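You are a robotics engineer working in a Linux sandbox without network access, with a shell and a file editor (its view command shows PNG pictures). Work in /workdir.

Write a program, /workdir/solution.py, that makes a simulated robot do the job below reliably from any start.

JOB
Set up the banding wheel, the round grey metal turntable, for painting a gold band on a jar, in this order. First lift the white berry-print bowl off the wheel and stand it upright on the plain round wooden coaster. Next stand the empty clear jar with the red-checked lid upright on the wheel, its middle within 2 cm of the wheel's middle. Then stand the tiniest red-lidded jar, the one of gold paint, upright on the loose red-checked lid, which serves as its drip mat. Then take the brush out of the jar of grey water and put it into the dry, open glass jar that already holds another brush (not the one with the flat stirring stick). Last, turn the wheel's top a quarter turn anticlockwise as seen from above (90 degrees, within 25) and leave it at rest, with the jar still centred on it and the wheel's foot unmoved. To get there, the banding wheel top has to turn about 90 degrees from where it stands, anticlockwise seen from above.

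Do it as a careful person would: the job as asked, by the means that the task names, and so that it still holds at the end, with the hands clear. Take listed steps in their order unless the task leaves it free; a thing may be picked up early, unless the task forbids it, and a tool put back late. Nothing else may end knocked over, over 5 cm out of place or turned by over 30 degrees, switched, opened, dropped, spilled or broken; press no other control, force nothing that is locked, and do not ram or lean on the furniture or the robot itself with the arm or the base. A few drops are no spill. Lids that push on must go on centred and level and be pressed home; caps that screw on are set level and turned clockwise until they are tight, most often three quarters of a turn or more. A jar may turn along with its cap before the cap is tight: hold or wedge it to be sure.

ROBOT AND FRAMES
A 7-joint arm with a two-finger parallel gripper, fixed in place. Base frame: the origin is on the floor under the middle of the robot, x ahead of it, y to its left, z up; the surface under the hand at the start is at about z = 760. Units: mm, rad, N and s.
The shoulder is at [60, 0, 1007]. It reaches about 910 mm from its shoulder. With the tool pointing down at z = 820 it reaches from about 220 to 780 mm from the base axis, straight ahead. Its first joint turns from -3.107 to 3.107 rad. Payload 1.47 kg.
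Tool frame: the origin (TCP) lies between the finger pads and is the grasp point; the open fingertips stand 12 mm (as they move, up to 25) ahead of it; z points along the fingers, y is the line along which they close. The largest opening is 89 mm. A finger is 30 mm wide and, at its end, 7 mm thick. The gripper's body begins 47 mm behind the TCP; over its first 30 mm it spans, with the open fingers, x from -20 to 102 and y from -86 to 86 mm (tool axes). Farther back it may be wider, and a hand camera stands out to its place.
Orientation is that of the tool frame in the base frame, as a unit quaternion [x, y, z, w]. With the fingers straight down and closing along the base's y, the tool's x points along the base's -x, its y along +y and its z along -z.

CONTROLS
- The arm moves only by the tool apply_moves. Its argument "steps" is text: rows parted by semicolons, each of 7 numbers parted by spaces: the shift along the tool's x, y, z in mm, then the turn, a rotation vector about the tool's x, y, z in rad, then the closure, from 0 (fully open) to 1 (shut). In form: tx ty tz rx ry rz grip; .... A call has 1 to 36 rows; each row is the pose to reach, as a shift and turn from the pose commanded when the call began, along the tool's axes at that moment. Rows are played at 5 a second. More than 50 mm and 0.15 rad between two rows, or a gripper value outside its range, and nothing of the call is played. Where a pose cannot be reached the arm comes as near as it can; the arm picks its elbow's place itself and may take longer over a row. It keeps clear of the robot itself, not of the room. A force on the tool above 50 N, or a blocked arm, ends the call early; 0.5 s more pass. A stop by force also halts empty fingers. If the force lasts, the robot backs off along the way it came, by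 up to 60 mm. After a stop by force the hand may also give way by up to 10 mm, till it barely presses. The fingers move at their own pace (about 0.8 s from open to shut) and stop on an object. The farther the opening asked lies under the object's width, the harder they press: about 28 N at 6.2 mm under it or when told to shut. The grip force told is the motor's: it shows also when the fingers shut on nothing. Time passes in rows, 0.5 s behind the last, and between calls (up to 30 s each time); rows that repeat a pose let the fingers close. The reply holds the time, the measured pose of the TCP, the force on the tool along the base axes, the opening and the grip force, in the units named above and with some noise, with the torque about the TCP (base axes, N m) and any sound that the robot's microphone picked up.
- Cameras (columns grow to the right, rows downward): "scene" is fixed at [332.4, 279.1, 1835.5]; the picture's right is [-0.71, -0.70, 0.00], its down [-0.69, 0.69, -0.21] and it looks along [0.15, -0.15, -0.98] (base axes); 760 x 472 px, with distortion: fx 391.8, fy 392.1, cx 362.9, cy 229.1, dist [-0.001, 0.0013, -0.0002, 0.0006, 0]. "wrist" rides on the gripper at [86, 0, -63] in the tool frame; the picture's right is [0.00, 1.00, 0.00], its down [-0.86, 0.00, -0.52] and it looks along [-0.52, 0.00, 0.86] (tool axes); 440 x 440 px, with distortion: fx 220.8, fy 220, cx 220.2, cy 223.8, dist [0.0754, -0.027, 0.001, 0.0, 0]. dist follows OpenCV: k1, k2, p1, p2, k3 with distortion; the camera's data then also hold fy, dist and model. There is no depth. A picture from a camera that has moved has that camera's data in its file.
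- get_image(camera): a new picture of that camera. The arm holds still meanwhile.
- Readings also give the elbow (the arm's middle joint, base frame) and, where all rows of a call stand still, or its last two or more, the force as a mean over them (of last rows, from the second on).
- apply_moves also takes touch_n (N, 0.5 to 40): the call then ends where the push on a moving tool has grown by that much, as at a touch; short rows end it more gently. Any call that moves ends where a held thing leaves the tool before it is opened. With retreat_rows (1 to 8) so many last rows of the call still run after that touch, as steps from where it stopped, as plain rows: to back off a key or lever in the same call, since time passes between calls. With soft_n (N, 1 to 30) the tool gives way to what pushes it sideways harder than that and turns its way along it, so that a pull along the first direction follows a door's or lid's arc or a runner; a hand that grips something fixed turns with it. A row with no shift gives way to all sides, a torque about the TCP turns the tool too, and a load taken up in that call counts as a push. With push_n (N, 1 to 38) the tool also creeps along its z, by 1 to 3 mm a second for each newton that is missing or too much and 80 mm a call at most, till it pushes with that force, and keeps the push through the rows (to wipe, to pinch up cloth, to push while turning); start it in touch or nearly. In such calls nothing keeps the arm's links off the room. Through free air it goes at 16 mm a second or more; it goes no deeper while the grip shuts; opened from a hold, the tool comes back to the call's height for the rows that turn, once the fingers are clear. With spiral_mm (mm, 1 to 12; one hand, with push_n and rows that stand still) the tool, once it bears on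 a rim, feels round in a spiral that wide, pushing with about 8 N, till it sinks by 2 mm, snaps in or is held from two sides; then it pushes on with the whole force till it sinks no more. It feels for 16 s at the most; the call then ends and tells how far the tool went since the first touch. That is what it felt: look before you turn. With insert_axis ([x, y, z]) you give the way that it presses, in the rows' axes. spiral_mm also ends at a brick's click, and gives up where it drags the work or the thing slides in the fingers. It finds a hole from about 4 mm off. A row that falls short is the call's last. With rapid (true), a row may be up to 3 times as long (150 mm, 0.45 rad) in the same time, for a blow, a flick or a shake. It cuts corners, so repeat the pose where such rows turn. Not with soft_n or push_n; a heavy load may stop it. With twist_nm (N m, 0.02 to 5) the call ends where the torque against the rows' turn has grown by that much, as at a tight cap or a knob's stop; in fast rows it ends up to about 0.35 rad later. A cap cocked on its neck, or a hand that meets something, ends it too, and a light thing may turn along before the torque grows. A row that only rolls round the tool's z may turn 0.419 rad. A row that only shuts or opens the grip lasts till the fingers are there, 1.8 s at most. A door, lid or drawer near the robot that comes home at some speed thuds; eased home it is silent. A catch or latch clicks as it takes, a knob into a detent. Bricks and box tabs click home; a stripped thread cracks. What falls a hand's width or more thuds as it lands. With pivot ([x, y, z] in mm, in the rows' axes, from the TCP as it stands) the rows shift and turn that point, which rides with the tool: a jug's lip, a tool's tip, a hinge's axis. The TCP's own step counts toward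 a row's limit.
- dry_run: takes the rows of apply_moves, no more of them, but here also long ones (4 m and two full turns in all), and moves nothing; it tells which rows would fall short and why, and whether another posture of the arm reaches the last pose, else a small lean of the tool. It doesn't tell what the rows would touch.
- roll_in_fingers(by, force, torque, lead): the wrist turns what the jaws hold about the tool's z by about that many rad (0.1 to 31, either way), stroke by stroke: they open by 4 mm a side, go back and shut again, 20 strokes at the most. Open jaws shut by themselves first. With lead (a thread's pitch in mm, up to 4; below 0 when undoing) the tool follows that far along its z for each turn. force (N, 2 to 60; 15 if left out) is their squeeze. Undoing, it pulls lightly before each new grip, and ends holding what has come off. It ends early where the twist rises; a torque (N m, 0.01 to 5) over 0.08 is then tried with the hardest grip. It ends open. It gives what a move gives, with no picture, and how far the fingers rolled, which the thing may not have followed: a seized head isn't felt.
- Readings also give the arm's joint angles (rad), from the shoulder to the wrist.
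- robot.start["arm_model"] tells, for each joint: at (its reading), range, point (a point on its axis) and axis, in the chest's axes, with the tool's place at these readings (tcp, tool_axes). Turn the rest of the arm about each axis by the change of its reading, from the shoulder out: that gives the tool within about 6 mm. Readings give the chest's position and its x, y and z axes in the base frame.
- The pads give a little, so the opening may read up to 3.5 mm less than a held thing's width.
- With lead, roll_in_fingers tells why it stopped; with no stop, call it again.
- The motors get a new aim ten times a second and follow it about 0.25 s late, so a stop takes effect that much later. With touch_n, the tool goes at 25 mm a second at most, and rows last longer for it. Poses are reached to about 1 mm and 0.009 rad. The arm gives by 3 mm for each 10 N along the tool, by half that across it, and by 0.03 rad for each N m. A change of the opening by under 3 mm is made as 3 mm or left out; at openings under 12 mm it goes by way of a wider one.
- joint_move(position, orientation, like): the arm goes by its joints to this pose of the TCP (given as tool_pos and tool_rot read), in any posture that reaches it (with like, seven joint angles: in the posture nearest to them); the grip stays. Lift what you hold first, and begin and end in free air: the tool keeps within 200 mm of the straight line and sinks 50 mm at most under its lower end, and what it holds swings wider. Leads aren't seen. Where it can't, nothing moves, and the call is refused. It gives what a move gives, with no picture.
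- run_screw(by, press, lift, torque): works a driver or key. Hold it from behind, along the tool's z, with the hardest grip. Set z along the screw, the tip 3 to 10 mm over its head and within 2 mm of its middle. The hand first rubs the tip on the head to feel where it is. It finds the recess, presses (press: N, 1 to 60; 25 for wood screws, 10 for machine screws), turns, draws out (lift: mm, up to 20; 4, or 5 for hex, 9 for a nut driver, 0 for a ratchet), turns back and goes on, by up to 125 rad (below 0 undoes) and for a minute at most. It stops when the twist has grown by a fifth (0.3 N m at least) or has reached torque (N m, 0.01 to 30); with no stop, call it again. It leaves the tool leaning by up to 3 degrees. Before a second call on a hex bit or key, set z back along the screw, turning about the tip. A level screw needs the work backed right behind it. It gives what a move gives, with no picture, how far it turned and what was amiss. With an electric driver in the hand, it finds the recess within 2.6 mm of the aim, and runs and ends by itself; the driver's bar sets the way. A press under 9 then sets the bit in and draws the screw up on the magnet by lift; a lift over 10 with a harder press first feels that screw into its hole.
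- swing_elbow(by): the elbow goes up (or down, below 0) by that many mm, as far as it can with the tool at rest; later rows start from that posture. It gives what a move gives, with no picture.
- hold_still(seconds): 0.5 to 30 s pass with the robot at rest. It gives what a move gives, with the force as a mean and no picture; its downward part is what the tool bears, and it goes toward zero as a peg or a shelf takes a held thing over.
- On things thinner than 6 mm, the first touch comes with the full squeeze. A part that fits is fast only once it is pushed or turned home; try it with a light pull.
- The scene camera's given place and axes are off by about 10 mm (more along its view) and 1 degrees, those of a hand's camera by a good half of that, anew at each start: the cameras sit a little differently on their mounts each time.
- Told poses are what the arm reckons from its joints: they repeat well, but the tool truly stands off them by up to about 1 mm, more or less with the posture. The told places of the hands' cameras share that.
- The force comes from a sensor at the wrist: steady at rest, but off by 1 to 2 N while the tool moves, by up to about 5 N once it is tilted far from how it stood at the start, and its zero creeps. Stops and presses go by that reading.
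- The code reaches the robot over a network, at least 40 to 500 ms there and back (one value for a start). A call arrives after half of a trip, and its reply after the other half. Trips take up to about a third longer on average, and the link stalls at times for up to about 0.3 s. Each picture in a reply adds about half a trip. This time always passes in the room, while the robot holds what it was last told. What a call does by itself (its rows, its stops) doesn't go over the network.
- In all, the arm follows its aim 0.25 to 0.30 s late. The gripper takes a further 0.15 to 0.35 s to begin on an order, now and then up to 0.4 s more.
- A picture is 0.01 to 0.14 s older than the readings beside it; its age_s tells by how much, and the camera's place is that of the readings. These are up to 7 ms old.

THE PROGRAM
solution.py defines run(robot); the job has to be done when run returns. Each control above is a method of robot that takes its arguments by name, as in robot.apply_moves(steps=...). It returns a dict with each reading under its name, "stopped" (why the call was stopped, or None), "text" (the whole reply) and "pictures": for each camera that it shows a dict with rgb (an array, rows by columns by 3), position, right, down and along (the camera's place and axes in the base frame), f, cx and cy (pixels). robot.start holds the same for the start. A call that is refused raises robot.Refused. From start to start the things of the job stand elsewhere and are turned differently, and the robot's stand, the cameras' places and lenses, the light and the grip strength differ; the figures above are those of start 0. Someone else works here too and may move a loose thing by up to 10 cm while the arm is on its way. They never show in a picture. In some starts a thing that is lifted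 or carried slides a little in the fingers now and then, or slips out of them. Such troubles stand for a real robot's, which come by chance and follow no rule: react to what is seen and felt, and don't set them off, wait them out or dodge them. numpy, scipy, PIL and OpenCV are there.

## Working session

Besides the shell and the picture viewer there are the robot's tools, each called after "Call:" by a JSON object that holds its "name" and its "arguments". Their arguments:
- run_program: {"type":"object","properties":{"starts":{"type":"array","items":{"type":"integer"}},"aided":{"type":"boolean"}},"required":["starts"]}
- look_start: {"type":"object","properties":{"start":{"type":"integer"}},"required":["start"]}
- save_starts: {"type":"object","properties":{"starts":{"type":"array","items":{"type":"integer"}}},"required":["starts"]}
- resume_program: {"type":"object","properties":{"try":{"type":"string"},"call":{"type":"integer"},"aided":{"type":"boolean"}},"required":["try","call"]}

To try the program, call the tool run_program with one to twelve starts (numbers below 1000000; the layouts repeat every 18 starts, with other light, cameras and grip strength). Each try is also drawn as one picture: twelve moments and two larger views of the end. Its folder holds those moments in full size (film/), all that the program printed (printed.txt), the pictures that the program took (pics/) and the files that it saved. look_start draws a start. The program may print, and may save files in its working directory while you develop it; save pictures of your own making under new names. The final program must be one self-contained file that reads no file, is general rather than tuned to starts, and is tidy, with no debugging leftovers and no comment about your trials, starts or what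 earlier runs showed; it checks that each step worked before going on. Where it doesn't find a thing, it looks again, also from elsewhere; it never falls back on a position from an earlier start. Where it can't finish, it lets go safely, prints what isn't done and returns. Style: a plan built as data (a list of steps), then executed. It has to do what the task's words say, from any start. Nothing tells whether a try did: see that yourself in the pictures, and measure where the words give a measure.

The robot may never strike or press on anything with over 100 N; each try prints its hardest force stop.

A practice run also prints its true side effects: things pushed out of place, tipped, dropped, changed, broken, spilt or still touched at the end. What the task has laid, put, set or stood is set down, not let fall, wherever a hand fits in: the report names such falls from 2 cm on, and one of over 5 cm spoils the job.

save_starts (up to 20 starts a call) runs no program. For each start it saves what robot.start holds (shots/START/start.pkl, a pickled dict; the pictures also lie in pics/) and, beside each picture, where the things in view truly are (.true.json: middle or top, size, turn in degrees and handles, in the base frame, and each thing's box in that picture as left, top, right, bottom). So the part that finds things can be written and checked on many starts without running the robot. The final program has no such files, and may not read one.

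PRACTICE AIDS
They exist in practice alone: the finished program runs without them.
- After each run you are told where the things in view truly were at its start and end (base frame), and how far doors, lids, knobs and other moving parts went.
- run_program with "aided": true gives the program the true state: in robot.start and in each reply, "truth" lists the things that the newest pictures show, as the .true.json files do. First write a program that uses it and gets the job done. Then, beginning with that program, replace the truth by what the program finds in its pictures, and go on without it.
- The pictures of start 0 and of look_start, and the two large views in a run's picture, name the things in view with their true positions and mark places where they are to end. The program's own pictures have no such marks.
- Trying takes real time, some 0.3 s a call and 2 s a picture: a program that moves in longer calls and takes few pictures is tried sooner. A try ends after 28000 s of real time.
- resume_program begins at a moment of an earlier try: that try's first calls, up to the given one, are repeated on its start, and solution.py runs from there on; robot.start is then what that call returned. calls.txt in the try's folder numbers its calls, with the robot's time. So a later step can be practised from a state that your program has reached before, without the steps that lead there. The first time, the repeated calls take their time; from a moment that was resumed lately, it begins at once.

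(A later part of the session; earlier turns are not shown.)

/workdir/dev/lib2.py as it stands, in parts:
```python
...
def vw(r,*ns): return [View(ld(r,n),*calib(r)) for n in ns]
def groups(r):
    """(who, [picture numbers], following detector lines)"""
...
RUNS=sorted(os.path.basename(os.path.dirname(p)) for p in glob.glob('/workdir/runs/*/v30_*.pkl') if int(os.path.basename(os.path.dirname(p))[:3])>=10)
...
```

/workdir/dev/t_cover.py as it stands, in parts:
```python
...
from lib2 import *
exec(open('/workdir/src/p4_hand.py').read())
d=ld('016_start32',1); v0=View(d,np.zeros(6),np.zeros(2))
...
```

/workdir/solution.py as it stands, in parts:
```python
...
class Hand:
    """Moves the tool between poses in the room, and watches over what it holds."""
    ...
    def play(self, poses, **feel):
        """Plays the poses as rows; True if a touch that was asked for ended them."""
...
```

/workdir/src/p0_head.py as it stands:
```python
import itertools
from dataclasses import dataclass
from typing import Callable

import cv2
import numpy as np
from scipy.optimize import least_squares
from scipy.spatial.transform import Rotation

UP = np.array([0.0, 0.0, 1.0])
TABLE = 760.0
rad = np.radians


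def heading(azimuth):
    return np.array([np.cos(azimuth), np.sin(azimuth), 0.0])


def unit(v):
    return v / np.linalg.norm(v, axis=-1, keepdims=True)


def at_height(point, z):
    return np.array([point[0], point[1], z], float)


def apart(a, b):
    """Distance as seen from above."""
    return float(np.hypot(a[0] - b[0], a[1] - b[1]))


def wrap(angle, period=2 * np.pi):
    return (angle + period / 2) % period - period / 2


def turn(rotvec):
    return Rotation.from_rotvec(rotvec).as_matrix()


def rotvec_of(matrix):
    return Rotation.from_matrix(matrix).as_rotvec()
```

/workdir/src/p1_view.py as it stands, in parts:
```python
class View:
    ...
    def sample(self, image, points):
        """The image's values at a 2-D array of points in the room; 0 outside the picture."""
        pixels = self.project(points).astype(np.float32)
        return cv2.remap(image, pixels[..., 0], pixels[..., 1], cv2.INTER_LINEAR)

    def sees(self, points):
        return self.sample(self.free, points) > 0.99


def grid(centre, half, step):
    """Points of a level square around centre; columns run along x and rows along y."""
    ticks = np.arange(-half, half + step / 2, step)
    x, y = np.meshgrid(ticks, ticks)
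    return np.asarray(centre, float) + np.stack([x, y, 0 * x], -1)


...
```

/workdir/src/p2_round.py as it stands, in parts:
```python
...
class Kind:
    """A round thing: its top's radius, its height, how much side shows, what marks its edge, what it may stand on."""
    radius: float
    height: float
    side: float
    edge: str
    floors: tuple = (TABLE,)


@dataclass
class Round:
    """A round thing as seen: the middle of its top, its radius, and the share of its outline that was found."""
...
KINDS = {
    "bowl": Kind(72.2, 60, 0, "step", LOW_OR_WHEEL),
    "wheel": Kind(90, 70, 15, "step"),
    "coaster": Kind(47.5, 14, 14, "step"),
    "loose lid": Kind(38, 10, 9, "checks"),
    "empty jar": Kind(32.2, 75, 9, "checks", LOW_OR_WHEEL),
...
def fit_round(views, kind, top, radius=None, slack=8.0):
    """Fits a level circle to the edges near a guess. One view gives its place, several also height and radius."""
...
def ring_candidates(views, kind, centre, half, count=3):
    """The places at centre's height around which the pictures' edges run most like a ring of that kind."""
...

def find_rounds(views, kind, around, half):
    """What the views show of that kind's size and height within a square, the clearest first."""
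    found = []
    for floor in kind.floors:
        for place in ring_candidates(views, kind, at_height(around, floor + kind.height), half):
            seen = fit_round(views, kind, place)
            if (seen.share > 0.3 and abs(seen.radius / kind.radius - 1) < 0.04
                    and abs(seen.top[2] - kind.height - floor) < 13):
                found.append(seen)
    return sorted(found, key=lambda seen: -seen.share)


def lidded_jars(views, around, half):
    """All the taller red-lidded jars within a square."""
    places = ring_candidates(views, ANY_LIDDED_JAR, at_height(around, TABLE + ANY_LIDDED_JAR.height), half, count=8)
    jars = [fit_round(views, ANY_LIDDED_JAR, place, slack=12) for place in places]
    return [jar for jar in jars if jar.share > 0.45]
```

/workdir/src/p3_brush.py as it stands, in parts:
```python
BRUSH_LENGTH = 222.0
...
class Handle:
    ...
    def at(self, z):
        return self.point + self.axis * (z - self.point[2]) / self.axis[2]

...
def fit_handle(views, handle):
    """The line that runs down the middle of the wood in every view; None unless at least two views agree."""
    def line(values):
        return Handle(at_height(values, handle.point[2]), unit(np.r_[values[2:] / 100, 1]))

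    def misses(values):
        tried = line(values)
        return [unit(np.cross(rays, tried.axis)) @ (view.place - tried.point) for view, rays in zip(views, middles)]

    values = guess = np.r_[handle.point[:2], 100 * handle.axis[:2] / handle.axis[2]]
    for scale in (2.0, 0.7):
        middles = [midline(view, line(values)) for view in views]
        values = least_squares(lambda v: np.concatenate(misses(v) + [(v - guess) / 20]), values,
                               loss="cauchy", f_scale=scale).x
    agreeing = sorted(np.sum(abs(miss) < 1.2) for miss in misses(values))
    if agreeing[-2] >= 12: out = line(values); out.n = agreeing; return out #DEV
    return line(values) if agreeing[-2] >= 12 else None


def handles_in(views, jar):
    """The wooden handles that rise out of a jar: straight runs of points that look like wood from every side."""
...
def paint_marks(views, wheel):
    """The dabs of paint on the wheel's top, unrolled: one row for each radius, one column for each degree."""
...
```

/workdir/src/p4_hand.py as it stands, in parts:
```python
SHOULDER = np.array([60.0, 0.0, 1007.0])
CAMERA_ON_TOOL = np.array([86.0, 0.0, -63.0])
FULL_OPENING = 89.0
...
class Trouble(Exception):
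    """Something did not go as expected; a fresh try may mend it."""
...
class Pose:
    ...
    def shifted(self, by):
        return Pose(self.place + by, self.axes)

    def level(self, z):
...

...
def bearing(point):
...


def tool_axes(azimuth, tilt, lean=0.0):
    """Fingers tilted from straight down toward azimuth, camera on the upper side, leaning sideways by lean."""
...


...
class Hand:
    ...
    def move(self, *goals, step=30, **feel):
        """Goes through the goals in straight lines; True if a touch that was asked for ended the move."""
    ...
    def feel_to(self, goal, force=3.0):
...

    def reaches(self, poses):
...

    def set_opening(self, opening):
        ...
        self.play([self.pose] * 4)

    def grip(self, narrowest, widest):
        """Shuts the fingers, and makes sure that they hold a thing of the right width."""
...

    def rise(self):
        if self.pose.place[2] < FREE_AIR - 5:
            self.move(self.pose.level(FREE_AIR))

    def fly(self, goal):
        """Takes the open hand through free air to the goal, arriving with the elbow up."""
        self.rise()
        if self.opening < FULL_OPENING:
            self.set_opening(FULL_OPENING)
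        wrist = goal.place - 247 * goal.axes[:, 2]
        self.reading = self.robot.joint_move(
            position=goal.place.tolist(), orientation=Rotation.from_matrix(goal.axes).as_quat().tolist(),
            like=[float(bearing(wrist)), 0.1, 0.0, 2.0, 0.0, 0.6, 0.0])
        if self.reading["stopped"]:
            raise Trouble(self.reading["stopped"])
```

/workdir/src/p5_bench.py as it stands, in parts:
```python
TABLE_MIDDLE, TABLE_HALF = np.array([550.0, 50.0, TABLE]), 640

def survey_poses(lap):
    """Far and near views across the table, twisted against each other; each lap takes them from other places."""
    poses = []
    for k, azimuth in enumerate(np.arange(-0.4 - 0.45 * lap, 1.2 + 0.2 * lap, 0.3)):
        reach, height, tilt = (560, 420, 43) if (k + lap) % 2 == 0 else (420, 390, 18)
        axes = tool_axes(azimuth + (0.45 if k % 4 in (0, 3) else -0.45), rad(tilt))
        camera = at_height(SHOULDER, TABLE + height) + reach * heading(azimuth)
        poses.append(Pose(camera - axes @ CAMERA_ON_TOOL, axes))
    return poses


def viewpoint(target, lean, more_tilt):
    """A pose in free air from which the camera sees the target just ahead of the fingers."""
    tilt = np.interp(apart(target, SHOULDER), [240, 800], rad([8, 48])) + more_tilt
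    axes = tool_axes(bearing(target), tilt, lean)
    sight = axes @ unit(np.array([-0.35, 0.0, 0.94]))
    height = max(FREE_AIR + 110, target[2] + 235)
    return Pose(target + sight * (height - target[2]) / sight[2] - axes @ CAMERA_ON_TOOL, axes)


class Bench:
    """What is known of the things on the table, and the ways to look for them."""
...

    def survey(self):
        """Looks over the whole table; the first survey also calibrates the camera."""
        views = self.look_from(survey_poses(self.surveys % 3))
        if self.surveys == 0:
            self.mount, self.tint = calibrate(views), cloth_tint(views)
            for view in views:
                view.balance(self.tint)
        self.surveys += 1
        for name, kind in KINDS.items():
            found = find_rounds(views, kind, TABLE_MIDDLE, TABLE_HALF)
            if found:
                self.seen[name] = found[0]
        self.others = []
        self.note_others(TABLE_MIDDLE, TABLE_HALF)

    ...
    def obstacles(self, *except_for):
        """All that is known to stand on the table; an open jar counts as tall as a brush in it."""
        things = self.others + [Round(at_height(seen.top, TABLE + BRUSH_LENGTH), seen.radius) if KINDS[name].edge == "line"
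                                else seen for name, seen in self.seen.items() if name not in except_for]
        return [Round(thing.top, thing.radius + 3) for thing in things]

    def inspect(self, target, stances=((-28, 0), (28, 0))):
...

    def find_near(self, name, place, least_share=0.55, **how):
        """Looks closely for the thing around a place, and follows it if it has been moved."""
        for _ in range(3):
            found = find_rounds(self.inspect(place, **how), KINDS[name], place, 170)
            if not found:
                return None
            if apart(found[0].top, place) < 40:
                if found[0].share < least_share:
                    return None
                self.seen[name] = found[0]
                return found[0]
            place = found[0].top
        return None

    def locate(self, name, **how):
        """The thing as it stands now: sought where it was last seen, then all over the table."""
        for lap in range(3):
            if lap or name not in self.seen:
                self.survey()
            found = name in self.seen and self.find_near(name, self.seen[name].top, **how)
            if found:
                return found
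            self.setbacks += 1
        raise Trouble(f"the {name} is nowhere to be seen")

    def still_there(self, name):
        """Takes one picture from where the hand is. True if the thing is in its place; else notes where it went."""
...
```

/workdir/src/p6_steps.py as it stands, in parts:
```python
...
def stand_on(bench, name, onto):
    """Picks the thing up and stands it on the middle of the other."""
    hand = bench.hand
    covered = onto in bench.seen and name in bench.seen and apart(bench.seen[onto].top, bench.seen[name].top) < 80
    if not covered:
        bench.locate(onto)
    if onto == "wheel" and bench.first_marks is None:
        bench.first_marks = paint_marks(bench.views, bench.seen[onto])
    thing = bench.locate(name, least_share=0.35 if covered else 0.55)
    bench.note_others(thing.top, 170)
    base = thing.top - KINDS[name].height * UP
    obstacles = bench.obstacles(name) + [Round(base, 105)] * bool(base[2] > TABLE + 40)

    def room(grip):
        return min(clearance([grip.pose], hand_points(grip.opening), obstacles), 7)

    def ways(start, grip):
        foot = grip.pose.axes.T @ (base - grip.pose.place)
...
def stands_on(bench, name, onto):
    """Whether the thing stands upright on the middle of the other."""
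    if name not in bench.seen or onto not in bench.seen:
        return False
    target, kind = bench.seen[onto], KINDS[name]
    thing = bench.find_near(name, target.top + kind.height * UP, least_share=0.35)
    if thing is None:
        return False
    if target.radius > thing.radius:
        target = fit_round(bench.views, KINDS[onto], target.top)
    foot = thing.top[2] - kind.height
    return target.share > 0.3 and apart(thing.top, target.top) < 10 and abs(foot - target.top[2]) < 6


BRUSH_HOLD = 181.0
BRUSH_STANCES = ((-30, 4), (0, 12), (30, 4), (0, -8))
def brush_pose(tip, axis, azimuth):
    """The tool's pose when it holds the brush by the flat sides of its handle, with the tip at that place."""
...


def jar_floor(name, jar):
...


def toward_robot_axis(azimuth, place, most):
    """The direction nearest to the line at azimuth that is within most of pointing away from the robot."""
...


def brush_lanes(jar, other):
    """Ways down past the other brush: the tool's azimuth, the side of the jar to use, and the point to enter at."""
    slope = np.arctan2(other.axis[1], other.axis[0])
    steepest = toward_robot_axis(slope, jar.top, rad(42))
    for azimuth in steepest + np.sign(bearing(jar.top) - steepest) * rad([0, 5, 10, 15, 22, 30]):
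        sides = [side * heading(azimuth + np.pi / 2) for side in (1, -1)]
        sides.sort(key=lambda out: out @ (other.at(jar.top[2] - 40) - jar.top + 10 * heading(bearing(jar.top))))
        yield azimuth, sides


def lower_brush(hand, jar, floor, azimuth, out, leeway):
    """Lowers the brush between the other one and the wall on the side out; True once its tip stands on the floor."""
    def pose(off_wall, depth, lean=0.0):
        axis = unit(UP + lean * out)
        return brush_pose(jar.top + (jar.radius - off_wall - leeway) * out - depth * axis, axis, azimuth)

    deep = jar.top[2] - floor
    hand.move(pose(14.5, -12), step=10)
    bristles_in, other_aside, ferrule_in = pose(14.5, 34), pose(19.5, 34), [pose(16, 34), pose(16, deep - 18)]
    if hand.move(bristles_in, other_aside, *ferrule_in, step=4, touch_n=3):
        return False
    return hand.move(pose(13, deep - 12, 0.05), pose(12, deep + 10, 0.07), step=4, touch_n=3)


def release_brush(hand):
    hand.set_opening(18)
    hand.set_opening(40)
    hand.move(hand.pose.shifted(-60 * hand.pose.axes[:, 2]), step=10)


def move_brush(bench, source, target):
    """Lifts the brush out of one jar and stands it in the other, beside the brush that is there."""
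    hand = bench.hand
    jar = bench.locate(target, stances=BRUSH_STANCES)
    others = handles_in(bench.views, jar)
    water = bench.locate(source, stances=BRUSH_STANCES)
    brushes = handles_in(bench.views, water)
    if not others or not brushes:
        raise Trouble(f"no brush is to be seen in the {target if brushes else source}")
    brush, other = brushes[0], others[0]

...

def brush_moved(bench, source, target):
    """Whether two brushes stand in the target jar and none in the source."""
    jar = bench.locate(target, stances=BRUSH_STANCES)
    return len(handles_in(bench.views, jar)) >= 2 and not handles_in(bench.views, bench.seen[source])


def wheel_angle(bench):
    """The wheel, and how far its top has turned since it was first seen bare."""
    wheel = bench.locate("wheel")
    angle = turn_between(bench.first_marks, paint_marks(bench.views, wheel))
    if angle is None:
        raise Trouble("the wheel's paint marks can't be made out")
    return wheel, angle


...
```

```bash
cd /workdir && python3 - <<'EOF'
def sub(f,a,b):
    s=open(f).read(); assert s.count(a)==1,(f,a,s.count(a)); open(f,'w').write(s.replace(a,b))
sub('src/p2_round.py','"wheel": Kind(90, 70, 15, "step"),','"wheel": Kind(88.5, 70, 15, "step"),')
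sub('src/p2_round.py','"coaster": Kind(47.5, 14, 14, "step"),','"coaster": Kind(47, 14, 14, "step", wooden=True),')
sub('src/p2_round.py','''    floors: tuple = (TABLE,)
''','''    floors: tuple = (TABLE,)
    wooden: bool = False
''')
s=open('src/p2_round.py').read()
a=s.index('def find_rounds'); b=s.index('def lidded_jars')
s=s[:a]+'''def looks_wooden(views, thing):
    face = grid(thing.top, 0.6 * thing.radius, 4)
    blue = np.concatenate([view.sample(view.blue, face)[view.sees(face)] for view in views])
    return len(blue) > 0 and np.median(blue) < -0.08


def find_rounds(views, kind, around, half):
    """What the views show of that kind's size and height within a square, the likeliest first."""
    def misfit(seen):
        return abs(seen.radius / kind.radius - 1)

    found = []
    for floor in kind.floors:
        for place in ring_candidates(views, kind, at_height(around, floor + kind.height), half):
            seen = fit_round(views, kind, place)
            if (seen.share > 0.3 and misfit(seen) < 0.04 and abs(seen.top[2] - kind.height - floor) < 13
                    and (not kind.wooden or looks_wooden(views, seen))):
                found.append(seen)
    return sorted(found, key=lambda seen: 8 * misfit(seen) - seen.share)


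'''+s[b:]
open('src/p2_round.py','w').write(s)
sub('src/p3_brush.py','''    if agreeing[-2] >= 12: out''','''    if agreeing[-2] >= 10: out''')
sub('src/p3_brush.py','''if agreeing[-2] >= 12 else''','''if agreeing[-2] >= 10 else''')
sub('src/p4_hand.py','''    def rise(self):
''','''    def let_go(self):
        """The last resort: stands whatever is held on what lies beneath."""
        if self.held_width:
            opening = min(self.held_width + 25, FULL_OPENING)
            self.feel_to(self.pose.level(TABLE + 20))
            self.set_opening(opening)

    def rise(self):
''')
sub('src/p4_hand.py','''        self.rise()
        if self.opening < FULL''','''        self.let_go()
        self.rise()
        if self.opening < FULL''')

s=open('src/p5_bench.py').read()
a=s.index('def survey_poses'); b=s.index('def viewpoint')
s=s[:a]+'''def survey_poses(lap):
    """Far and near views across the table, twisted against each other; each lap takes them from other places."""
    poses = []
    for k, azimuth in enumerate(np.arange(-0.45 - 0.3 * lap, 1.15, 0.22)):
        reach, height, tilt = (560, 420, 43) if k % 2 == 0 else (470, 410, 28)
        axes = tool_axes(azimuth + (0.4 if k % 4 in (0, 3) else -0.4), rad(tilt))
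        camera = at_height(SHOULDER, TABLE + height) + reach * heading(azimuth)
        poses.append(Pose(camera - axes @ CAMERA_ON_TOOL, axes))
    return poses


'''+s[b:]
open('src/p5_bench.py','w').write(s)
sub('src/p5_bench.py','''    def survey(self):
        """Looks over the whole table; the first survey also calibrates the camera."""''','''    def survey(self, sought):
        """Looks over the whole table for that thing and any not seen yet; the first time calibrates the camera."""''')
sub('src/p5_bench.py','''            found = find_rounds(views, kind, TABLE_MIDDLE, TABLE_HALF)
''','''            found = (name == sought or name not in self.seen) and find_rounds(views, kind, TABLE_MIDDLE, TABLE_HALF)
''')
sub('src/p5_bench.py','''                self.survey()
''','''                self.survey(name)
''')
sub('src/p5_bench.py','''        things = self.others + [Round(at_height(seen.top, TABLE + BRUSH_LENGTH), seen.radius) if KINDS[name].edge == "line"
                                else seen for name, seen in self.seen.items() if name not in except_for]
        return [Round(thing.top, thing.radius + 3) for thing in things]
''','''        things = [Round(other.top, other.radius + 3) for other in self.others]
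        for name, seen in self.seen.items():
            if name not in except_for and seen.share > 0.5:
                top = at_height(seen.top, TABLE + BRUSH_LENGTH) if KINDS[name].edge == "line" else seen.top
                things.append(Round(top, seen.radius + 3))
        return things
''')
sub('src/p5_bench.py','least_share=0.55, **how','least_share=0.5, **how')
EOF
cat > src/p7_plan.py <<'EOF'
@dataclass(frozen=True)
class Step:
    text: str
    do: Callable
    holds: Callable
    arguments: tuple = ()


PLAN = [
    Step("stand the bowl on the coaster", stand_on, stands_on, ("bowl", "coaster")),
    Step("note how the bare wheel stands", note_marks, marks_noted),
    Step("stand the empty jar on the middle of the wheel", stand_on, stands_on, ("empty jar", "wheel")),
    Step("stand the paint jar on the loose lid", stand_on, stands_on, ("paint jar", "loose lid")),
    Step("move the brush into the dry brush jar", move_brush, brush_moved, ("water jar", "brush jar")),
    Step("turn the wheel a quarter turn anticlockwise", turn_wheel, wheel_turned, (rad(90),)),
]
TRIES = 5


def attempt(bench, step, action):
    """What the action returns, or None if it ran into trouble."""
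    try:
        return action(bench, *step.arguments)
    except (Trouble, bench.robot.Refused) as trouble:
        print(f"{step.text}: {trouble}")
        return None


def confirmed(bench, step):
    """Checks that the step holds, with a second look from elsewhere if it doesn't seem to."""
    for _ in range(2):
        if attempt(bench, step, step.holds):
            return True
        bench.setbacks += 1
    return False


def carry_out(bench, step):
    """Does a step and checks it, trying afresh after a setback; True once it holds."""
    for _ in range(TRIES):
        attempt(bench, step, step.do)
        if confirmed(bench, step):
            return True
    return False


def run(robot):
    bench = Bench(robot)
    left = list(PLAN)
    while left and carry_out(bench, left[0]):
        print("done:", left.pop(0).text)
    if not left:
        left = [step for step in PLAN[:-1] if not (confirmed(bench, step) or carry_out(bench, step))]
    for tidy_up in (bench.hand.let_go, bench.hand.rise):
        with contextlib.suppress(Trouble, robot.Refused):
            tidy_up()
    for step in left:
        print("not done:", step.text)


EOF
sed -i '1i import contextlib' src/p0_head.py
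python3 - <<'EOF'
s=open('/workdir/src/p6_steps.py').read()
def sub(a,b):
    global s
    assert s.count(a)==1,(a,s.count(a)); s=s.replace(a,b)
sub('''    covered = onto in bench.seen and name in bench.seen and apart(bench.seen[onto].top, bench.seen[name].top) < 80
    if not covered:
        bench.locate(onto)
    if onto == "wheel" and bench.first_marks is None:
        bench.first_marks = paint_marks(bench.views, bench.seen[onto])
    thing = bench.locate(name, least_share=0.35 if covered else 0.55)
''','''    covered = onto in bench.seen and name in bench.seen and apart(bench.seen[onto].top, bench.seen[name].top) < 80
    if covered:
        bench.find_near(onto, bench.seen[onto].top)
    else:
        bench.locate(onto)
    thing = bench.locate(name, least_share=0.35 if covered else 0.5)
''')
sub("apart(thing.top, target.top) < 10 and","apart(thing.top, target.top) < 13 and")
a=s.index('def brush_lanes'); b=s.index('def brush_moved')
s=s[:a]+'''def brush_lanes(jar, other):
    """Ways down past the other brush, the roomiest first: the tool's azimuth and the side of the jar to use."""
    ideal = toward_robot_axis(np.arctan2(other.axis[1], other.axis[0]), jar.top, rad(42))
    crowded = other.at(jar.top[2] - 30) - jar.top + 10 * heading(bearing(jar.top))
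    for side in sorted((np.pi / 2, -np.pi / 2), key=lambda side: heading(ideal + side) @ crowded):
        for azimuth in ideal + np.sign(bearing(jar.top) - ideal) * rad([0, 5, 10, 15, 22, 30]):
            yield azimuth, heading(azimuth + side)


def lower_brush(hand, jar, floor, azimuth, out, shift):
    """Lowers the brush between the other one and the wall on the side out; True once its tip stands on the floor."""
    def pose(off_wall, depth, lean=0.0):
        axis = unit(UP + lean * out)
        return brush_pose(jar.top + shift + (jar.radius - off_wall) * out - depth * axis, axis, azimuth)

    deep = jar.top[2] - floor
    hand.move(pose(14.5, -12), step=10)
    bristles_in, other_aside, ferrule_in = pose(14.5, 34), pose(19.5, 34), [pose(16, 34), pose(16, deep - 20)]
    if not hand.move(bristles_in, other_aside, *ferrule_in, step=4, touch_n=3):
        if hand.move(pose(13, deep - 12, 0.05), pose(12, deep + 12, 0.07), step=4, touch_n=3):
            return True
    hand.move(hand.pose.level(jar.top[2] + 15 + BRUSH_HOLD), step=8)
    return False


def release_brush(hand):
    hand.set_opening(18)
    hand.set_opening(40)
    hand.move(hand.pose.shifted(-60 * hand.pose.axes[:, 2]), step=10)


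def move_brush(bench, source, target):
    """Lifts the brush out of one jar and stands it in the other, beside the brush that is there."""
    hand = bench.hand
    jar = bench.locate(target, stances=BRUSH_STANCES)
    others = handles_in(bench.views, jar)
    water = bench.locate(source, stances=BRUSH_STANCES)
    brushes = handles_in(bench.views, water)
    if not others or not brushes:
        raise Trouble(f"no brush is to be seen in the {target if brushes else source}")
    brush, floor = brushes[0], jar_floor(target, jar)

    tip = brush.at(jar_floor(source, water) + 1)
    facing = toward_robot_axis(np.arctan2(brush.axis[1], brush.axis[0]) + np.pi / 2, water.top, rad(22))
    hold = brush_pose(tip, brush.axis, facing)
    before = hold.shifted(-70 * hold.axes[:, 2])
    loosened = hold.shifted(8 * brush.axis - 4 * unit(at_height(brush.axis, 0)))
    steady = (2 * facing + bearing(water.top)) / 3
    upright = brush_pose(at_height(water.top, tip[2] + 19), UP, steady)
    travel = max(water.top[2], jar.top[2]) + 20
    raised = brush_pose(at_height(water.top, travel), UP, steady)

    def passage(azimuth, out):
        middle = (water.top + jar.top) / 2
        away = heading(bearing(middle))
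        between = brush_pose(at_height(middle - 48 * away, travel), unit(UP + 0.1 * away), (steady + azimuth) / 2)
        over = brush_pose(jar.top + 15 * out + 30 * UP, unit(UP - 0.2 * heading(azimuth)),
                          azimuth + 0.15 * (bearing(jar.top) - azimuth))
        inside = [brush_pose(at_height(jar.top + 16 * out, z), UP, azimuth) for z in (jar.top[2] + 12, floor)]
        return [between, over, *inside]

    hand.fly(viewpoint(water.top, 0, 0))
    azimuth, out = next((lane for lane in brush_lanes(jar, others[0])
                         if hand.reaches([before, hold, upright, raised, *passage(*lane)])), (None, None))
    if azimuth is None:
        raise Trouble("the brush's way is out of reach")
    between, over = passage(azimuth, out)[:2]

    hand.opening = 45
    hand.move(before.level(hand.pose.place[2]), before)
    if not bench.still_there(source):
        raise Trouble(f"the {source} has been moved")
    if hand.feel_to(hold, force=4):
        hand.move(before, step=15)
        raise Trouble("the hand met something on its way to the brush")
    hand.set_opening(20)
    hand.grip(7, 17)
    way_back = []
    try:
        hand.move(loosened, step=4)
        hand.move(upright, step=10)
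        hand.move(raised, step=20)
        way_back = [raised]
        hand.move(between, step=25)
        if not bench.still_there(target):
            raise Trouble(f"the {target} has been moved")
        hand.move(over, step=25)
        way_back = [over, between, raised]
        for inward, along in ((0, 0), (2.5, 0), (-2.5, 0), (1, 4), (1, -4), (5, 0)):
            if lower_brush(hand, jar, floor, azimuth, out, along * heading(azimuth) - inward * out):
                return release_brush(hand)
        raise Trouble(f"the brush finds no way down into the {target}")
    except Trouble:
        if hand.held_width:
            hand.move(hand.pose.level(max(hand.pose.place[2], over.place[2])), *way_back, step=20)
            hand.feel_to(upright)
            hand.feel_to(hold.shifted(-8 * brush.axis))
            release_brush(hand)
        raise


'''+s[b:]
sub('''def wheel_angle(bench):
    """The wheel, and how far its top has turned since it was first seen bare."""''','''def note_marks(bench):
    wheel = bench.locate("wheel")
    bench.first_marks = paint_marks(bench.views, wheel)


def marks_noted(bench):
    return bench.first_marks is not None and bench.first_marks.max() > 0.02


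def wheel_angle(bench):
    """The wheel, and how far its top has turned since its marks were noted."""''')
open('/workdir/src/p6_steps.py','w').write(s)
EOF
cat > dev/t_misc.py <<'EOF'
import sys; sys.path.insert(0,'/workdir/dev')
from lib2 import *
for r in RUNS:
    G=groups(r); s=r
    for key in ('coaster','wheel'):
        g=[g for g in G if 'inspect' in g[0] and g[2] and g[2][0].startswith(f'find_rounds {key} [(')][0]
        m=re.match(r'find_rounds \w+ \[\(\[(.*?)\] r(\S+) s(\S+?)\)',g[2][0]); w=Round(np.array(m[1].split(),float),float(m[2])); vs=vw(r,*g[1])
        if key=='wheel': s+=f' marks {paint_marks(vs,w).max():.3f}'
        else:
            f=grid(w.top,.6*w.radius,4); s+=' blue '+' '.join(f'{np.median(v.sample(v.blue,f)[v.sees(f)]):.2f}' for v in vs+vw(r,4,5,6) if v.sees(f).any())
    print(s)
EOF
python3 dev/t_misc.py
```

```text
010_start0 blue -0.21 -0.21 -0.21 -0.21 -0.20 marks 0.147
011_start28 blue -0.19 -0.20 -0.20 -0.20 -0.19 marks 0.148
011_start29 blue -0.21 -0.20 -0.20 -0.22 -0.21 marks 0.148
011_start30 blue -0.21 -0.21 -0.19 -0.20 -0.20 marks 0.148
011_start33 blue -0.20 -0.20 -0.20 -0.20 -0.20 marks 0.148
011_start34 blue -0.19 -0.20 -0.20 -0.20 -0.19 marks 0.149
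011_start35 blue -0.20 -0.19 -0.21 -0.22 -0.20 marks 0.148
011_start37 blue -0.19 -0.20 -0.20 -0.20 -0.19 marks 0.148
016_start20 blue -0.21 -0.21 -0.21 -0.21 -0.20 marks 0.149
016_start29 blue -0.21 -0.20 -0.20 -0.22 -0.20 marks 0.149
016_start31 blue -0.20 -0.20 -0.20 -0.21 -0.19 marks 0.147
016_start32 blue -0.20 -0.20 -0.19 -0.21 -0.19 marks 0.139
016_start38 blue -0.21 -0.21 -0.20 -0.21 -0.20 marks 0.149
016_start39 blue -0.20 -0.20 -0.20 -0.21 -0.20 marks 0.149
016_start40 blue -0.20 -0.20 -0.20 -0.21 -0.19 marks 0.149
016_start41 blue -0.20 -0.19 -0.20 -0.22 -0.20 marks 0.148
016_start42 blue -0.21 -0.21 -0.21 -0.21 -0.21 marks 0.149
016_start43 blue -0.21 -0.20 -0.23 -0.21 marks 0.146
016_start44 blue -0.21 -0.21 -0.21 -0.19 marks 0.140
016_start45 blue -0.20 -0.20 -0.21 -0.22 -0.20 marks 0.148
```

```bash
cd /workdir && cat > dev/faults.py <<'EOF'

# ---- fault injection ----
_run2 = run
def run(robot):
    rng=np.random.default_rng(int(abs(np.asarray(robot.start['pictures']['wrist']['rgb']).astype(np.int64).sum())))
    saved=(Hand.move,Bench.locate,globals()['handles_in']); count={}
    def move(self,*goals,step=30,**feel):
        f=sys._getframe(1)
        if 'slip' in FAULT and self.held_width and f.f_code.co_name in('stand_on','move_brush'):
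            key=f.f_locals.get('name','brush'); count[key]=count.get(key,0)+1
            when={'brush':rng.integers(2,4)}.get(key,2)
            if count[key]>=when and count[key]<50:
                count[key]=100; up=rng.uniform(5,30)
                saved[0](self,self.pose.shifted(up*UP),step=10); w=self.held_width
                print('FAULT slip',key,round(up)); self.set_opening(min(w+14,89)); self.play([self.pose.shifted(min(k*15,60)*UP) for k in range(1,5)]); self.set_opening(0)
                raise Trouble('it slipped out of the fingers')
        return saved[0](self,*goals,step=step,**feel)
    def locate(self,name,**how):
        out=saved[1](self,name,**how); who=sys._getframe(1).f_code.co_name
        if 'moved' in FAULT and who=='stand_on' and ('m',name) not in count:
            count['m',name]=1; d=rng.uniform(15,100)*heading(rng.uniform(0,6.28)); out.top=out.top+d; print('FAULT moved',name,d.round())
        return out
    Hand.move,Bench.locate=move,locate
    try: _run2(robot)
    finally: Hand.move,Bench.locate=saved[:2]
EOF
cat > build.sh <<'EOF'
#!/bin/bash
cd /workdir
if [ "$1" = final ]; then cat src/p*.py | grep -v '#DEV' | sed -e :a -e '/^\n*$/{$d;N;ba' -e '}' > solution.py
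else cat src/p*.py dev/harness.py > solution.py
 if [ -n "$1" ]; then echo "FAULT='$1'" >> solution.py; cat dev/faults.py >> solution.py; fi
fi
python3 -c "import ast;ast.parse(open('/workdir/solution.py').read())"; wc -l solution.py
EOF
./build.sh slip
```

```text
1148 solution.py
```

Call:
{"name": "run_program", "arguments": {"starts": [46,47,48,49], "aided": true}}

```text
start 46: the program ran to its end; ended at 545 s after 341 calls; force stops 0; side effects: none; picture: runs/017_start46/film.png
truly, at the start (base frame, mm): finished berry bowl middle [580.0, 470.0, 860.0], turned -90.0 degrees; plain coaster middle [247.0, 505.0, 767.0], turned 18.0 degrees; empty jar middle [756.0, -99.0, 806.0], turned -90.0 degrees; banding wheel top [580.0, 470.0, 830.0], turned -90.0 degrees; small paint jar middle [666.0, -157.0, 791.0], turned -90.0 degrees; spare lid middle [295.0, 246.0, 765.0], turned 18.0 degrees; 25 mm flat brush middle [855.0, 79.0, 869.0], turned -53.0 degrees; brush jar middle [908.0, -55.0, 805.0], turned -73.0 degrees; banding wheel top middle [580.0, 470.0, 823.0], turned to 0.0 degrees (shut 0.0, open 360.0); cotton wad middle [589.0, -26.0, 774.0]; cotton wad middle [606.0, -48.0, 786.0]; glue jar lid middle [702.0, -23.0, 851.0], turned -90.0 degrees; flat paper bag middle [715.0, 222.0, 766.0], turned -90.0 degrees; flat paper bag middle [718.0, 216.0, 762.0], turned -90.0 degrees
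truly, at the end (base frame, mm): finished berry bowl middle [247.0, 504.0, 804.0], turned -66.0 degrees; empty jar middle [580.0, 473.0, 866.0], turned 51.0 degrees; small paint jar middle [296.0, 246.0, 793.0], turned -31.0 degrees; spare lid middle [295.0, 246.0, 765.0], turned 18.0 degrees; 25 mm flat brush middle [891.0, -71.0, 876.0], turned -136.0 degrees; brush jar middle [908.0, -55.0, 805.0], turned -73.0 degrees; banding wheel top middle [580.0, 470.0, 823.0], turned to 88.3 degrees (shut 0.0, open 360.0); glue jar lid middle [702.0, -23.0, 851.0], turned -90.0 degrees; tulip middle [981.0, -115.0, 907.0], turned -91.0 degrees; glue jar middle [702.0, -23.0, 811.0], turned -90.0 degrees; 20 mm flat brush middle [926.0, -81.0, 860.0], turned -60.0 degrees; tulip middle [989.0, -148.0, 907.0], turned -88.0 degrees; rinse water jar middle [845.0, 93.0, 823.0], turned -65.0 degrees; beeswax jar lid middle [741.0, -271.0, 844.0], turned -77.0 degrees; leaf print tray middle [703.0, -176.0, 770.0], turned -90.0 degrees; cotton wad middle [606.0, -48.0, 786.0]
truly, parts that move: banding wheel top turns from 0 (shut) to 360 (open) degrees: 0 at the start, -3.6 to 89.1 on the way, 88.3 at the end
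FAULT slip bowl 29
stand the bowl on the coaster: it slipped out of the fingers
done: stand the bowl on the coaster
done: note how the bare wheel stands
stand the empty jar on the middle of the wheel: the camera can't be brought into place
FAULT slip empty jar 13
stand the empty jar on the middle of the wheel: it slipped out of the fingers
done: stand the empty jar on the middle of the wheel
FAULT slip paint jar 18
stand the paint jar on the loose lid: it slipped out of the fingers
done: stand the paint jar on the loose lid
FAULT slip brush 23
move the brush into the dry brush jar: it slipped out of the fingers
done: move the brush into the dry brush jar
done: turn the wheel a quarter turn anticlockwise

start 47: the program ran to its end; ended at 544 s after 354 calls; force stops 0; side effects: none; picture: runs/017_start47/film.png
truly, at the start (base frame, mm): finished berry bowl middle [580.0, 420.0, 860.0], turned -90.0 degrees; plain coaster middle [406.0, 287.0, 767.0], turned 4.0 degrees; empty jar middle [756.0, -149.0, 806.0], turned -90.0 degrees; banding wheel top [580.0, 420.0, 830.0], turned -90.0 degrees; small paint jar middle [666.0, -207.0, 791.0], turned -90.0 degrees; spare lid middle [332.0, 123.0, 765.0], turned 71.0 degrees; 25 mm flat brush middle [855.0, 29.0, 869.0], turned -53.0 degrees; brush jar middle [908.0, -105.0, 805.0], turned -73.0 degrees; banding wheel top middle [580.0, 420.0, 823.0], turned to 0.0 degrees (shut 0.0, open 360.0); berry print dish middle [397.0, -201.0, 781.0], turned -90.0 degrees; woven mat middle [420.0, -210.0, 764.0], turned -94.0 degrees; twist of napkin middle [516.0, -201.0, 770.0], turned -90.0 degrees; crumpled plastic film middle [548.0, -173.0, 777.0], its own corners [[492.0, -58.0, 768.0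], [514.0, -279.0, 770.0], [611.0, -292.0, 770.0], [564.0, -102.0, 768.0]], 97% lying open; 34 mm flat brush middle [428.0, -398.0, 774.0], turned -155.0 degrees; small paint jar lid middle [666.0, -207.0, 811.0], turned -90.0 degrees; cotton pad middle [613.0, -133.0, 778.0]
truly, at the end (base frame, mm): finished berry bowl middle [407.0, 288.0, 804.0], turned -90.0 degrees; empty jar middle [578.0, 422.0, 866.0], turned 52.0 degrees; small paint jar middle [333.0, 124.0, 793.0], turned -47.0 degrees; spare lid middle [332.0, 123.0, 765.0], turned 71.0 degrees; 25 mm flat brush middle [890.0, -119.0, 876.0], turned -134.0 degrees; brush jar middle [908.0, -105.0, 805.0], turned -73.0 degrees; banding wheel top middle [580.0, 420.0, 823.0], turned to 90.9 degrees (shut 0.0, open 360.0); glue jar lid middle [702.0, -73.0, 851.0], turned -90.0 degrees; tulip middle [981.0, -164.0, 907.0], turned -91.0 degrees; glue jar middle [702.0, -73.0, 811.0], turned -90.0 degrees; 20 mm flat brush middle [926.0, -131.0, 860.0], turned -60.0 degrees; tulip middle [989.0, -198.0, 907.0], turned -88.0 degrees; rinse water jar middle [845.0, 43.0, 823.0], turned -65.0 degrees; beeswax jar lid middle [741.0, -320.0, 844.0], turned -77.0 degrees; cotton wad middle [606.0, -97.0, 786.0]; leaf print tray middle [703.0, -226.0, 770.0], turned -90.0 degrees
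truly, parts that move: banding wheel top turns from 0 (shut) to 360 (open) degrees: 0 at the start, -1.2 to 92.1 on the way, 90.9 at the end
FAULT slip bowl 10
stand the bowl on the coaster: it slipped out of the fingers
stand the bowl on the coaster: the bowl has been moved
done: stand the bowl on the coaster
done: note how the bare wheel stands
FAULT slip empty jar 20
stand the empty jar on the middle of the wheel: it slipped out of the fingers
done: stand the empty jar on the middle of the wheel
FAULT slip paint jar 23
stand the paint jar on the loose lid: it slipped out of the fingers
done: stand the paint jar on the loose lid
FAULT slip brush 13
move the brush into the dry brush jar: it slipped out of the fingers
done: move the brush into the dry brush jar
done: turn the wheel a quarter turn anticlockwise

start 48: the program ran to its end; ended at 542 s after 343 calls; force stops 0; side effects: none; picture: runs/017_start48/film.png
truly, at the start (base frame, mm): finished berry bowl middle [580.0, 420.0, 860.0], turned -90.0 degrees; plain coaster middle [355.0, 559.0, 767.0], turned 100.0 degrees; empty jar middle [756.0, -149.0, 806.0], turned -90.0 degrees; banding wheel top [580.0, 420.0, 830.0], turned -90.0 degrees; small paint jar middle [666.0, -207.0, 791.0], turned -90.0 degrees; spare lid middle [442.0, 184.0, 765.0], turned 146.0 degrees; 25 mm flat brush middle [855.0, 29.0, 869.0], turned -53.0 degrees; brush jar middle [908.0, -105.0, 805.0], turned -73.0 degrees; banding wheel top middle [580.0, 420.0, 823.0], turned to 0.0 degrees (shut 0.0, open 360.0); flat paper bag middle [715.0, 172.0, 766.0], turned -90.0 degrees; flat paper bag middle [718.0, 166.0, 762.0], turned -90.0 degrees; banding wheel middle [580.0, 420.0, 785.0], turned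 -90.0 degrees; cotton wad middle [589.0, -76.0, 774.0]; glue jar lid middle [702.0, -73.0, 851.0], turned -90.0 degrees; cotton wad middle [606.0, -98.0, 786.0]
truly, at the end (base frame, mm): finished berry bowl middle [356.0, 560.0, 804.0], turned -66.0 degrees; empty jar middle [580.0, 420.0, 866.0], turned 55.0 degrees; small paint jar middle [443.0, 185.0, 793.0], turned 15.0 degrees; spare lid middle [442.0, 184.0, 765.0], turned 146.0 degrees; 25 mm flat brush middle [891.0, -122.0, 876.0], turned -134.0 degrees; brush jar middle [908.0, -105.0, 805.0], turned -73.0 degrees; banding wheel top middle [580.0, 420.0, 823.0], turned to 93.4 degrees (shut 0.0, open 360.0); glue jar lid middle [702.0, -73.0, 851.0], turned -90.0 degrees; tulip middle [981.0, -165.0, 907.0], turned -91.0 degrees; glue jar middle [702.0, -73.0, 811.0], turned -90.0 degrees; 20 mm flat brush middle [928.0, -129.0, 861.0], turned -57.0 degrees; tulip middle [989.0, -198.0, 907.0], turned -88.0 degrees; rinse water jar middle [845.0, 43.0, 823.0], turned -65.0 degrees; beeswax jar lid middle [741.0, -321.0, 844.0], turned -77.0 degrees; cotton wad middle [606.0, -98.0, 786.0]; leaf print tray middle [703.0, -226.0, 770.0], turned -90.0 degrees
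truly, parts that move: banding wheel top turns from 0 (shut) to 360 (open) degrees: 0 at the start, -0.7 to 94.6 on the way, 93.4 at the end
FAULT slip bowl 28
stand the bowl on the coaster: it slipped out of the fingers
stand the bowl on the coaster: the camera can't be brought into place
done: stand the bowl on the coaster
done: note how the bare wheel stands
FAULT slip empty jar 23
stand the empty jar on the middle of the wheel: it slipped out of the fingers
done: stand the empty jar on the middle of the wheel
FAULT slip paint jar 20
stand the paint jar on the loose lid: it slipped out of the fingers
done: stand the paint jar on the loose lid
FAULT slip brush 14
move the brush into the dry brush jar: it slipped out of the fingers
done: move the brush into the dry brush jar
done: turn the wheel a quarter turn anticlockwise

start 49: the program ran to its end; ended at 620 s after 352 calls; force stops 0; side effects: none; picture: runs/017_start49/film.png
truly, at the start (base frame, mm): finished berry bowl middle [580.0, 470.0, 860.0], turned -90.0 degrees; plain coaster middle [318.0, 340.0, 767.0], turned -116.0 degrees; empty jar middle [756.0, -99.0, 806.0], turned -90.0 degrees; banding wheel top [580.0, 470.0, 830.0], turned -90.0 degrees; small paint jar middle [666.0, -157.0, 791.0], turned -90.0 degrees; spare lid middle [362.0, 189.0, 765.0], turned -173.0 degrees; 25 mm flat brush middle [855.0, 79.0, 869.0], turned -53.0 degrees; brush jar middle [908.0, -55.0, 805.0], turned -73.0 degrees; banding wheel top middle [580.0, 470.0, 823.0], turned to 0.0 degrees (shut 0.0, open 360.0); banding wheel middle [580.0, 470.0, 785.0], turned -90.0 degrees
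truly, at the end (base frame, mm): finished berry bowl middle [320.0, 340.0, 804.0], turned -83.0 degrees; empty jar middle [580.0, 470.0, 866.0], turned 51.0 degrees; small paint jar middle [362.0, 187.0, 793.0], turned -45.0 degrees; spare lid middle [362.0, 189.0, 765.0], turned -173.0 degrees; 25 mm flat brush middle [890.0, -71.0, 876.0], turned -136.0 degrees; brush jar middle [908.0, -55.0, 805.0], turned -73.0 degrees; banding wheel top middle [580.0, 470.0, 823.0], turned to 91.4 degrees (shut 0.0, open 360.0); tulip middle [981.0, -115.0, 907.0], turned -91.0 degrees; glue jar lid middle [702.0, -23.0, 851.0], turned -90.0 degrees; 20 mm flat brush middle [926.0, -81.0, 860.0], turned -60.0 degrees; tulip middle [989.0, -148.0, 907.0], turned -88.0 degrees; glue jar middle [702.0, -23.0, 811.0], turned -90.0 degrees; rinse water jar middle [845.0, 93.0, 823.0], turned -65.0 degrees; tulip middle [1015.0, -125.0, 907.0], turned -90.0 degrees; glass vase middle [995.0, -129.0, 845.0], turned -90.0 degrees; beeswax jar lid middle [741.0, -271.0, 844.0], turned -77.0 degrees
truly, parts that move: banding wheel top turns from 0 (shut) to 360 (open) degrees: 0 at the start, -1.3 to 92.1 on the way, 91.4 at the end
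FAULT slip bowl 15
stand the bowl on the coaster: it slipped out of the fingers
done: stand the bowl on the coaster
done: note how the bare wheel stands
FAULT slip empty jar 16
stand the empty jar on the middle of the wheel: it slipped out of the fingers
done: stand the empty jar on the middle of the wheel
FAULT slip paint jar 8
stand the paint jar on the loose lid: it slipped out of the fingers
stand the paint jar on the loose lid: there is no room or reach to take the paint jar to the loose lid
done: stand the paint jar on the loose lid
FAULT slip brush 17
move the brush into the dry brush jar: it slipped out of the fingers
done: move the brush into the dry brush jar
done: turn the wheel a quarter turn anticlockwise
```

```bash
cd /workdir && ls && cat build.sh && wc -l src/* dev/*.py && ls runs 2>/dev/null | tail -20
```

```text
build.sh
dev
mk.sh
pics
runs
shots
solution.py
src
start0
tab.py
#!/bin/bash
cd /workdir
if [ "$1" = final ]; then cat src/p*.py | grep -v '#DEV' | sed -e :a -e '/^\n*$/{$d;N;ba' -e '}' > solution.py
else cat src/p*.py dev/harness.py > solution.py
 if [ -n "$1" ]; then echo "FAULT='$1'" >> solution.py; cat dev/faults.py >> solution.py; fi
fi
python3 -c "import ast;ast.parse(open('/workdir/solution.py').read())"; wc -l solution.py
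   44 src/p0_head.py
  146 src/p1_view.py
  144 src/p2_round.py
  107 src/p3_brush.py
  147 src/p4_hand.py
  127 src/p5_bench.py
  302 src/p6_steps.py
   60 src/p7_plan.py
  130 dev/aided.py
  199 dev/aided_full.py
   21 dev/armcls.py
   48 dev/base.py
   24 dev/exp_lane.py
   21 dev/exp_lane2.py
   25 dev/faults.py
   45 dev/harness.py
   41 dev/kin.py
   19 dev/lib.py
   39 dev/lib2.py
    8 dev/load.py
   10 dev/mont.py
   16 dev/slides.py
   11 dev/t_cal.py
   10 dev/t_cand.py
   23 dev/t_col.py
   16 dev/t_col2.py
   28 dev/t_cover.py
   20 dev/t_hand.py
   22 dev/t_hand2.py
   17 dev/t_hcol.py
   13 dev/t_marks.py
   11 dev/t_misc.py
   10 dev/t_round.py
   26 dev/t_wood.py
   27 dev/vt.py
 1957 total
012_start34
013_start34
014_start34
015_start34
016_start20
016_start29
016_start31
016_start32
016_start38
016_start39
016_start40
016_start41
016_start42
016_start43
016_start44
016_start45
017_start46
017_start47
017_start48
017_start49
```

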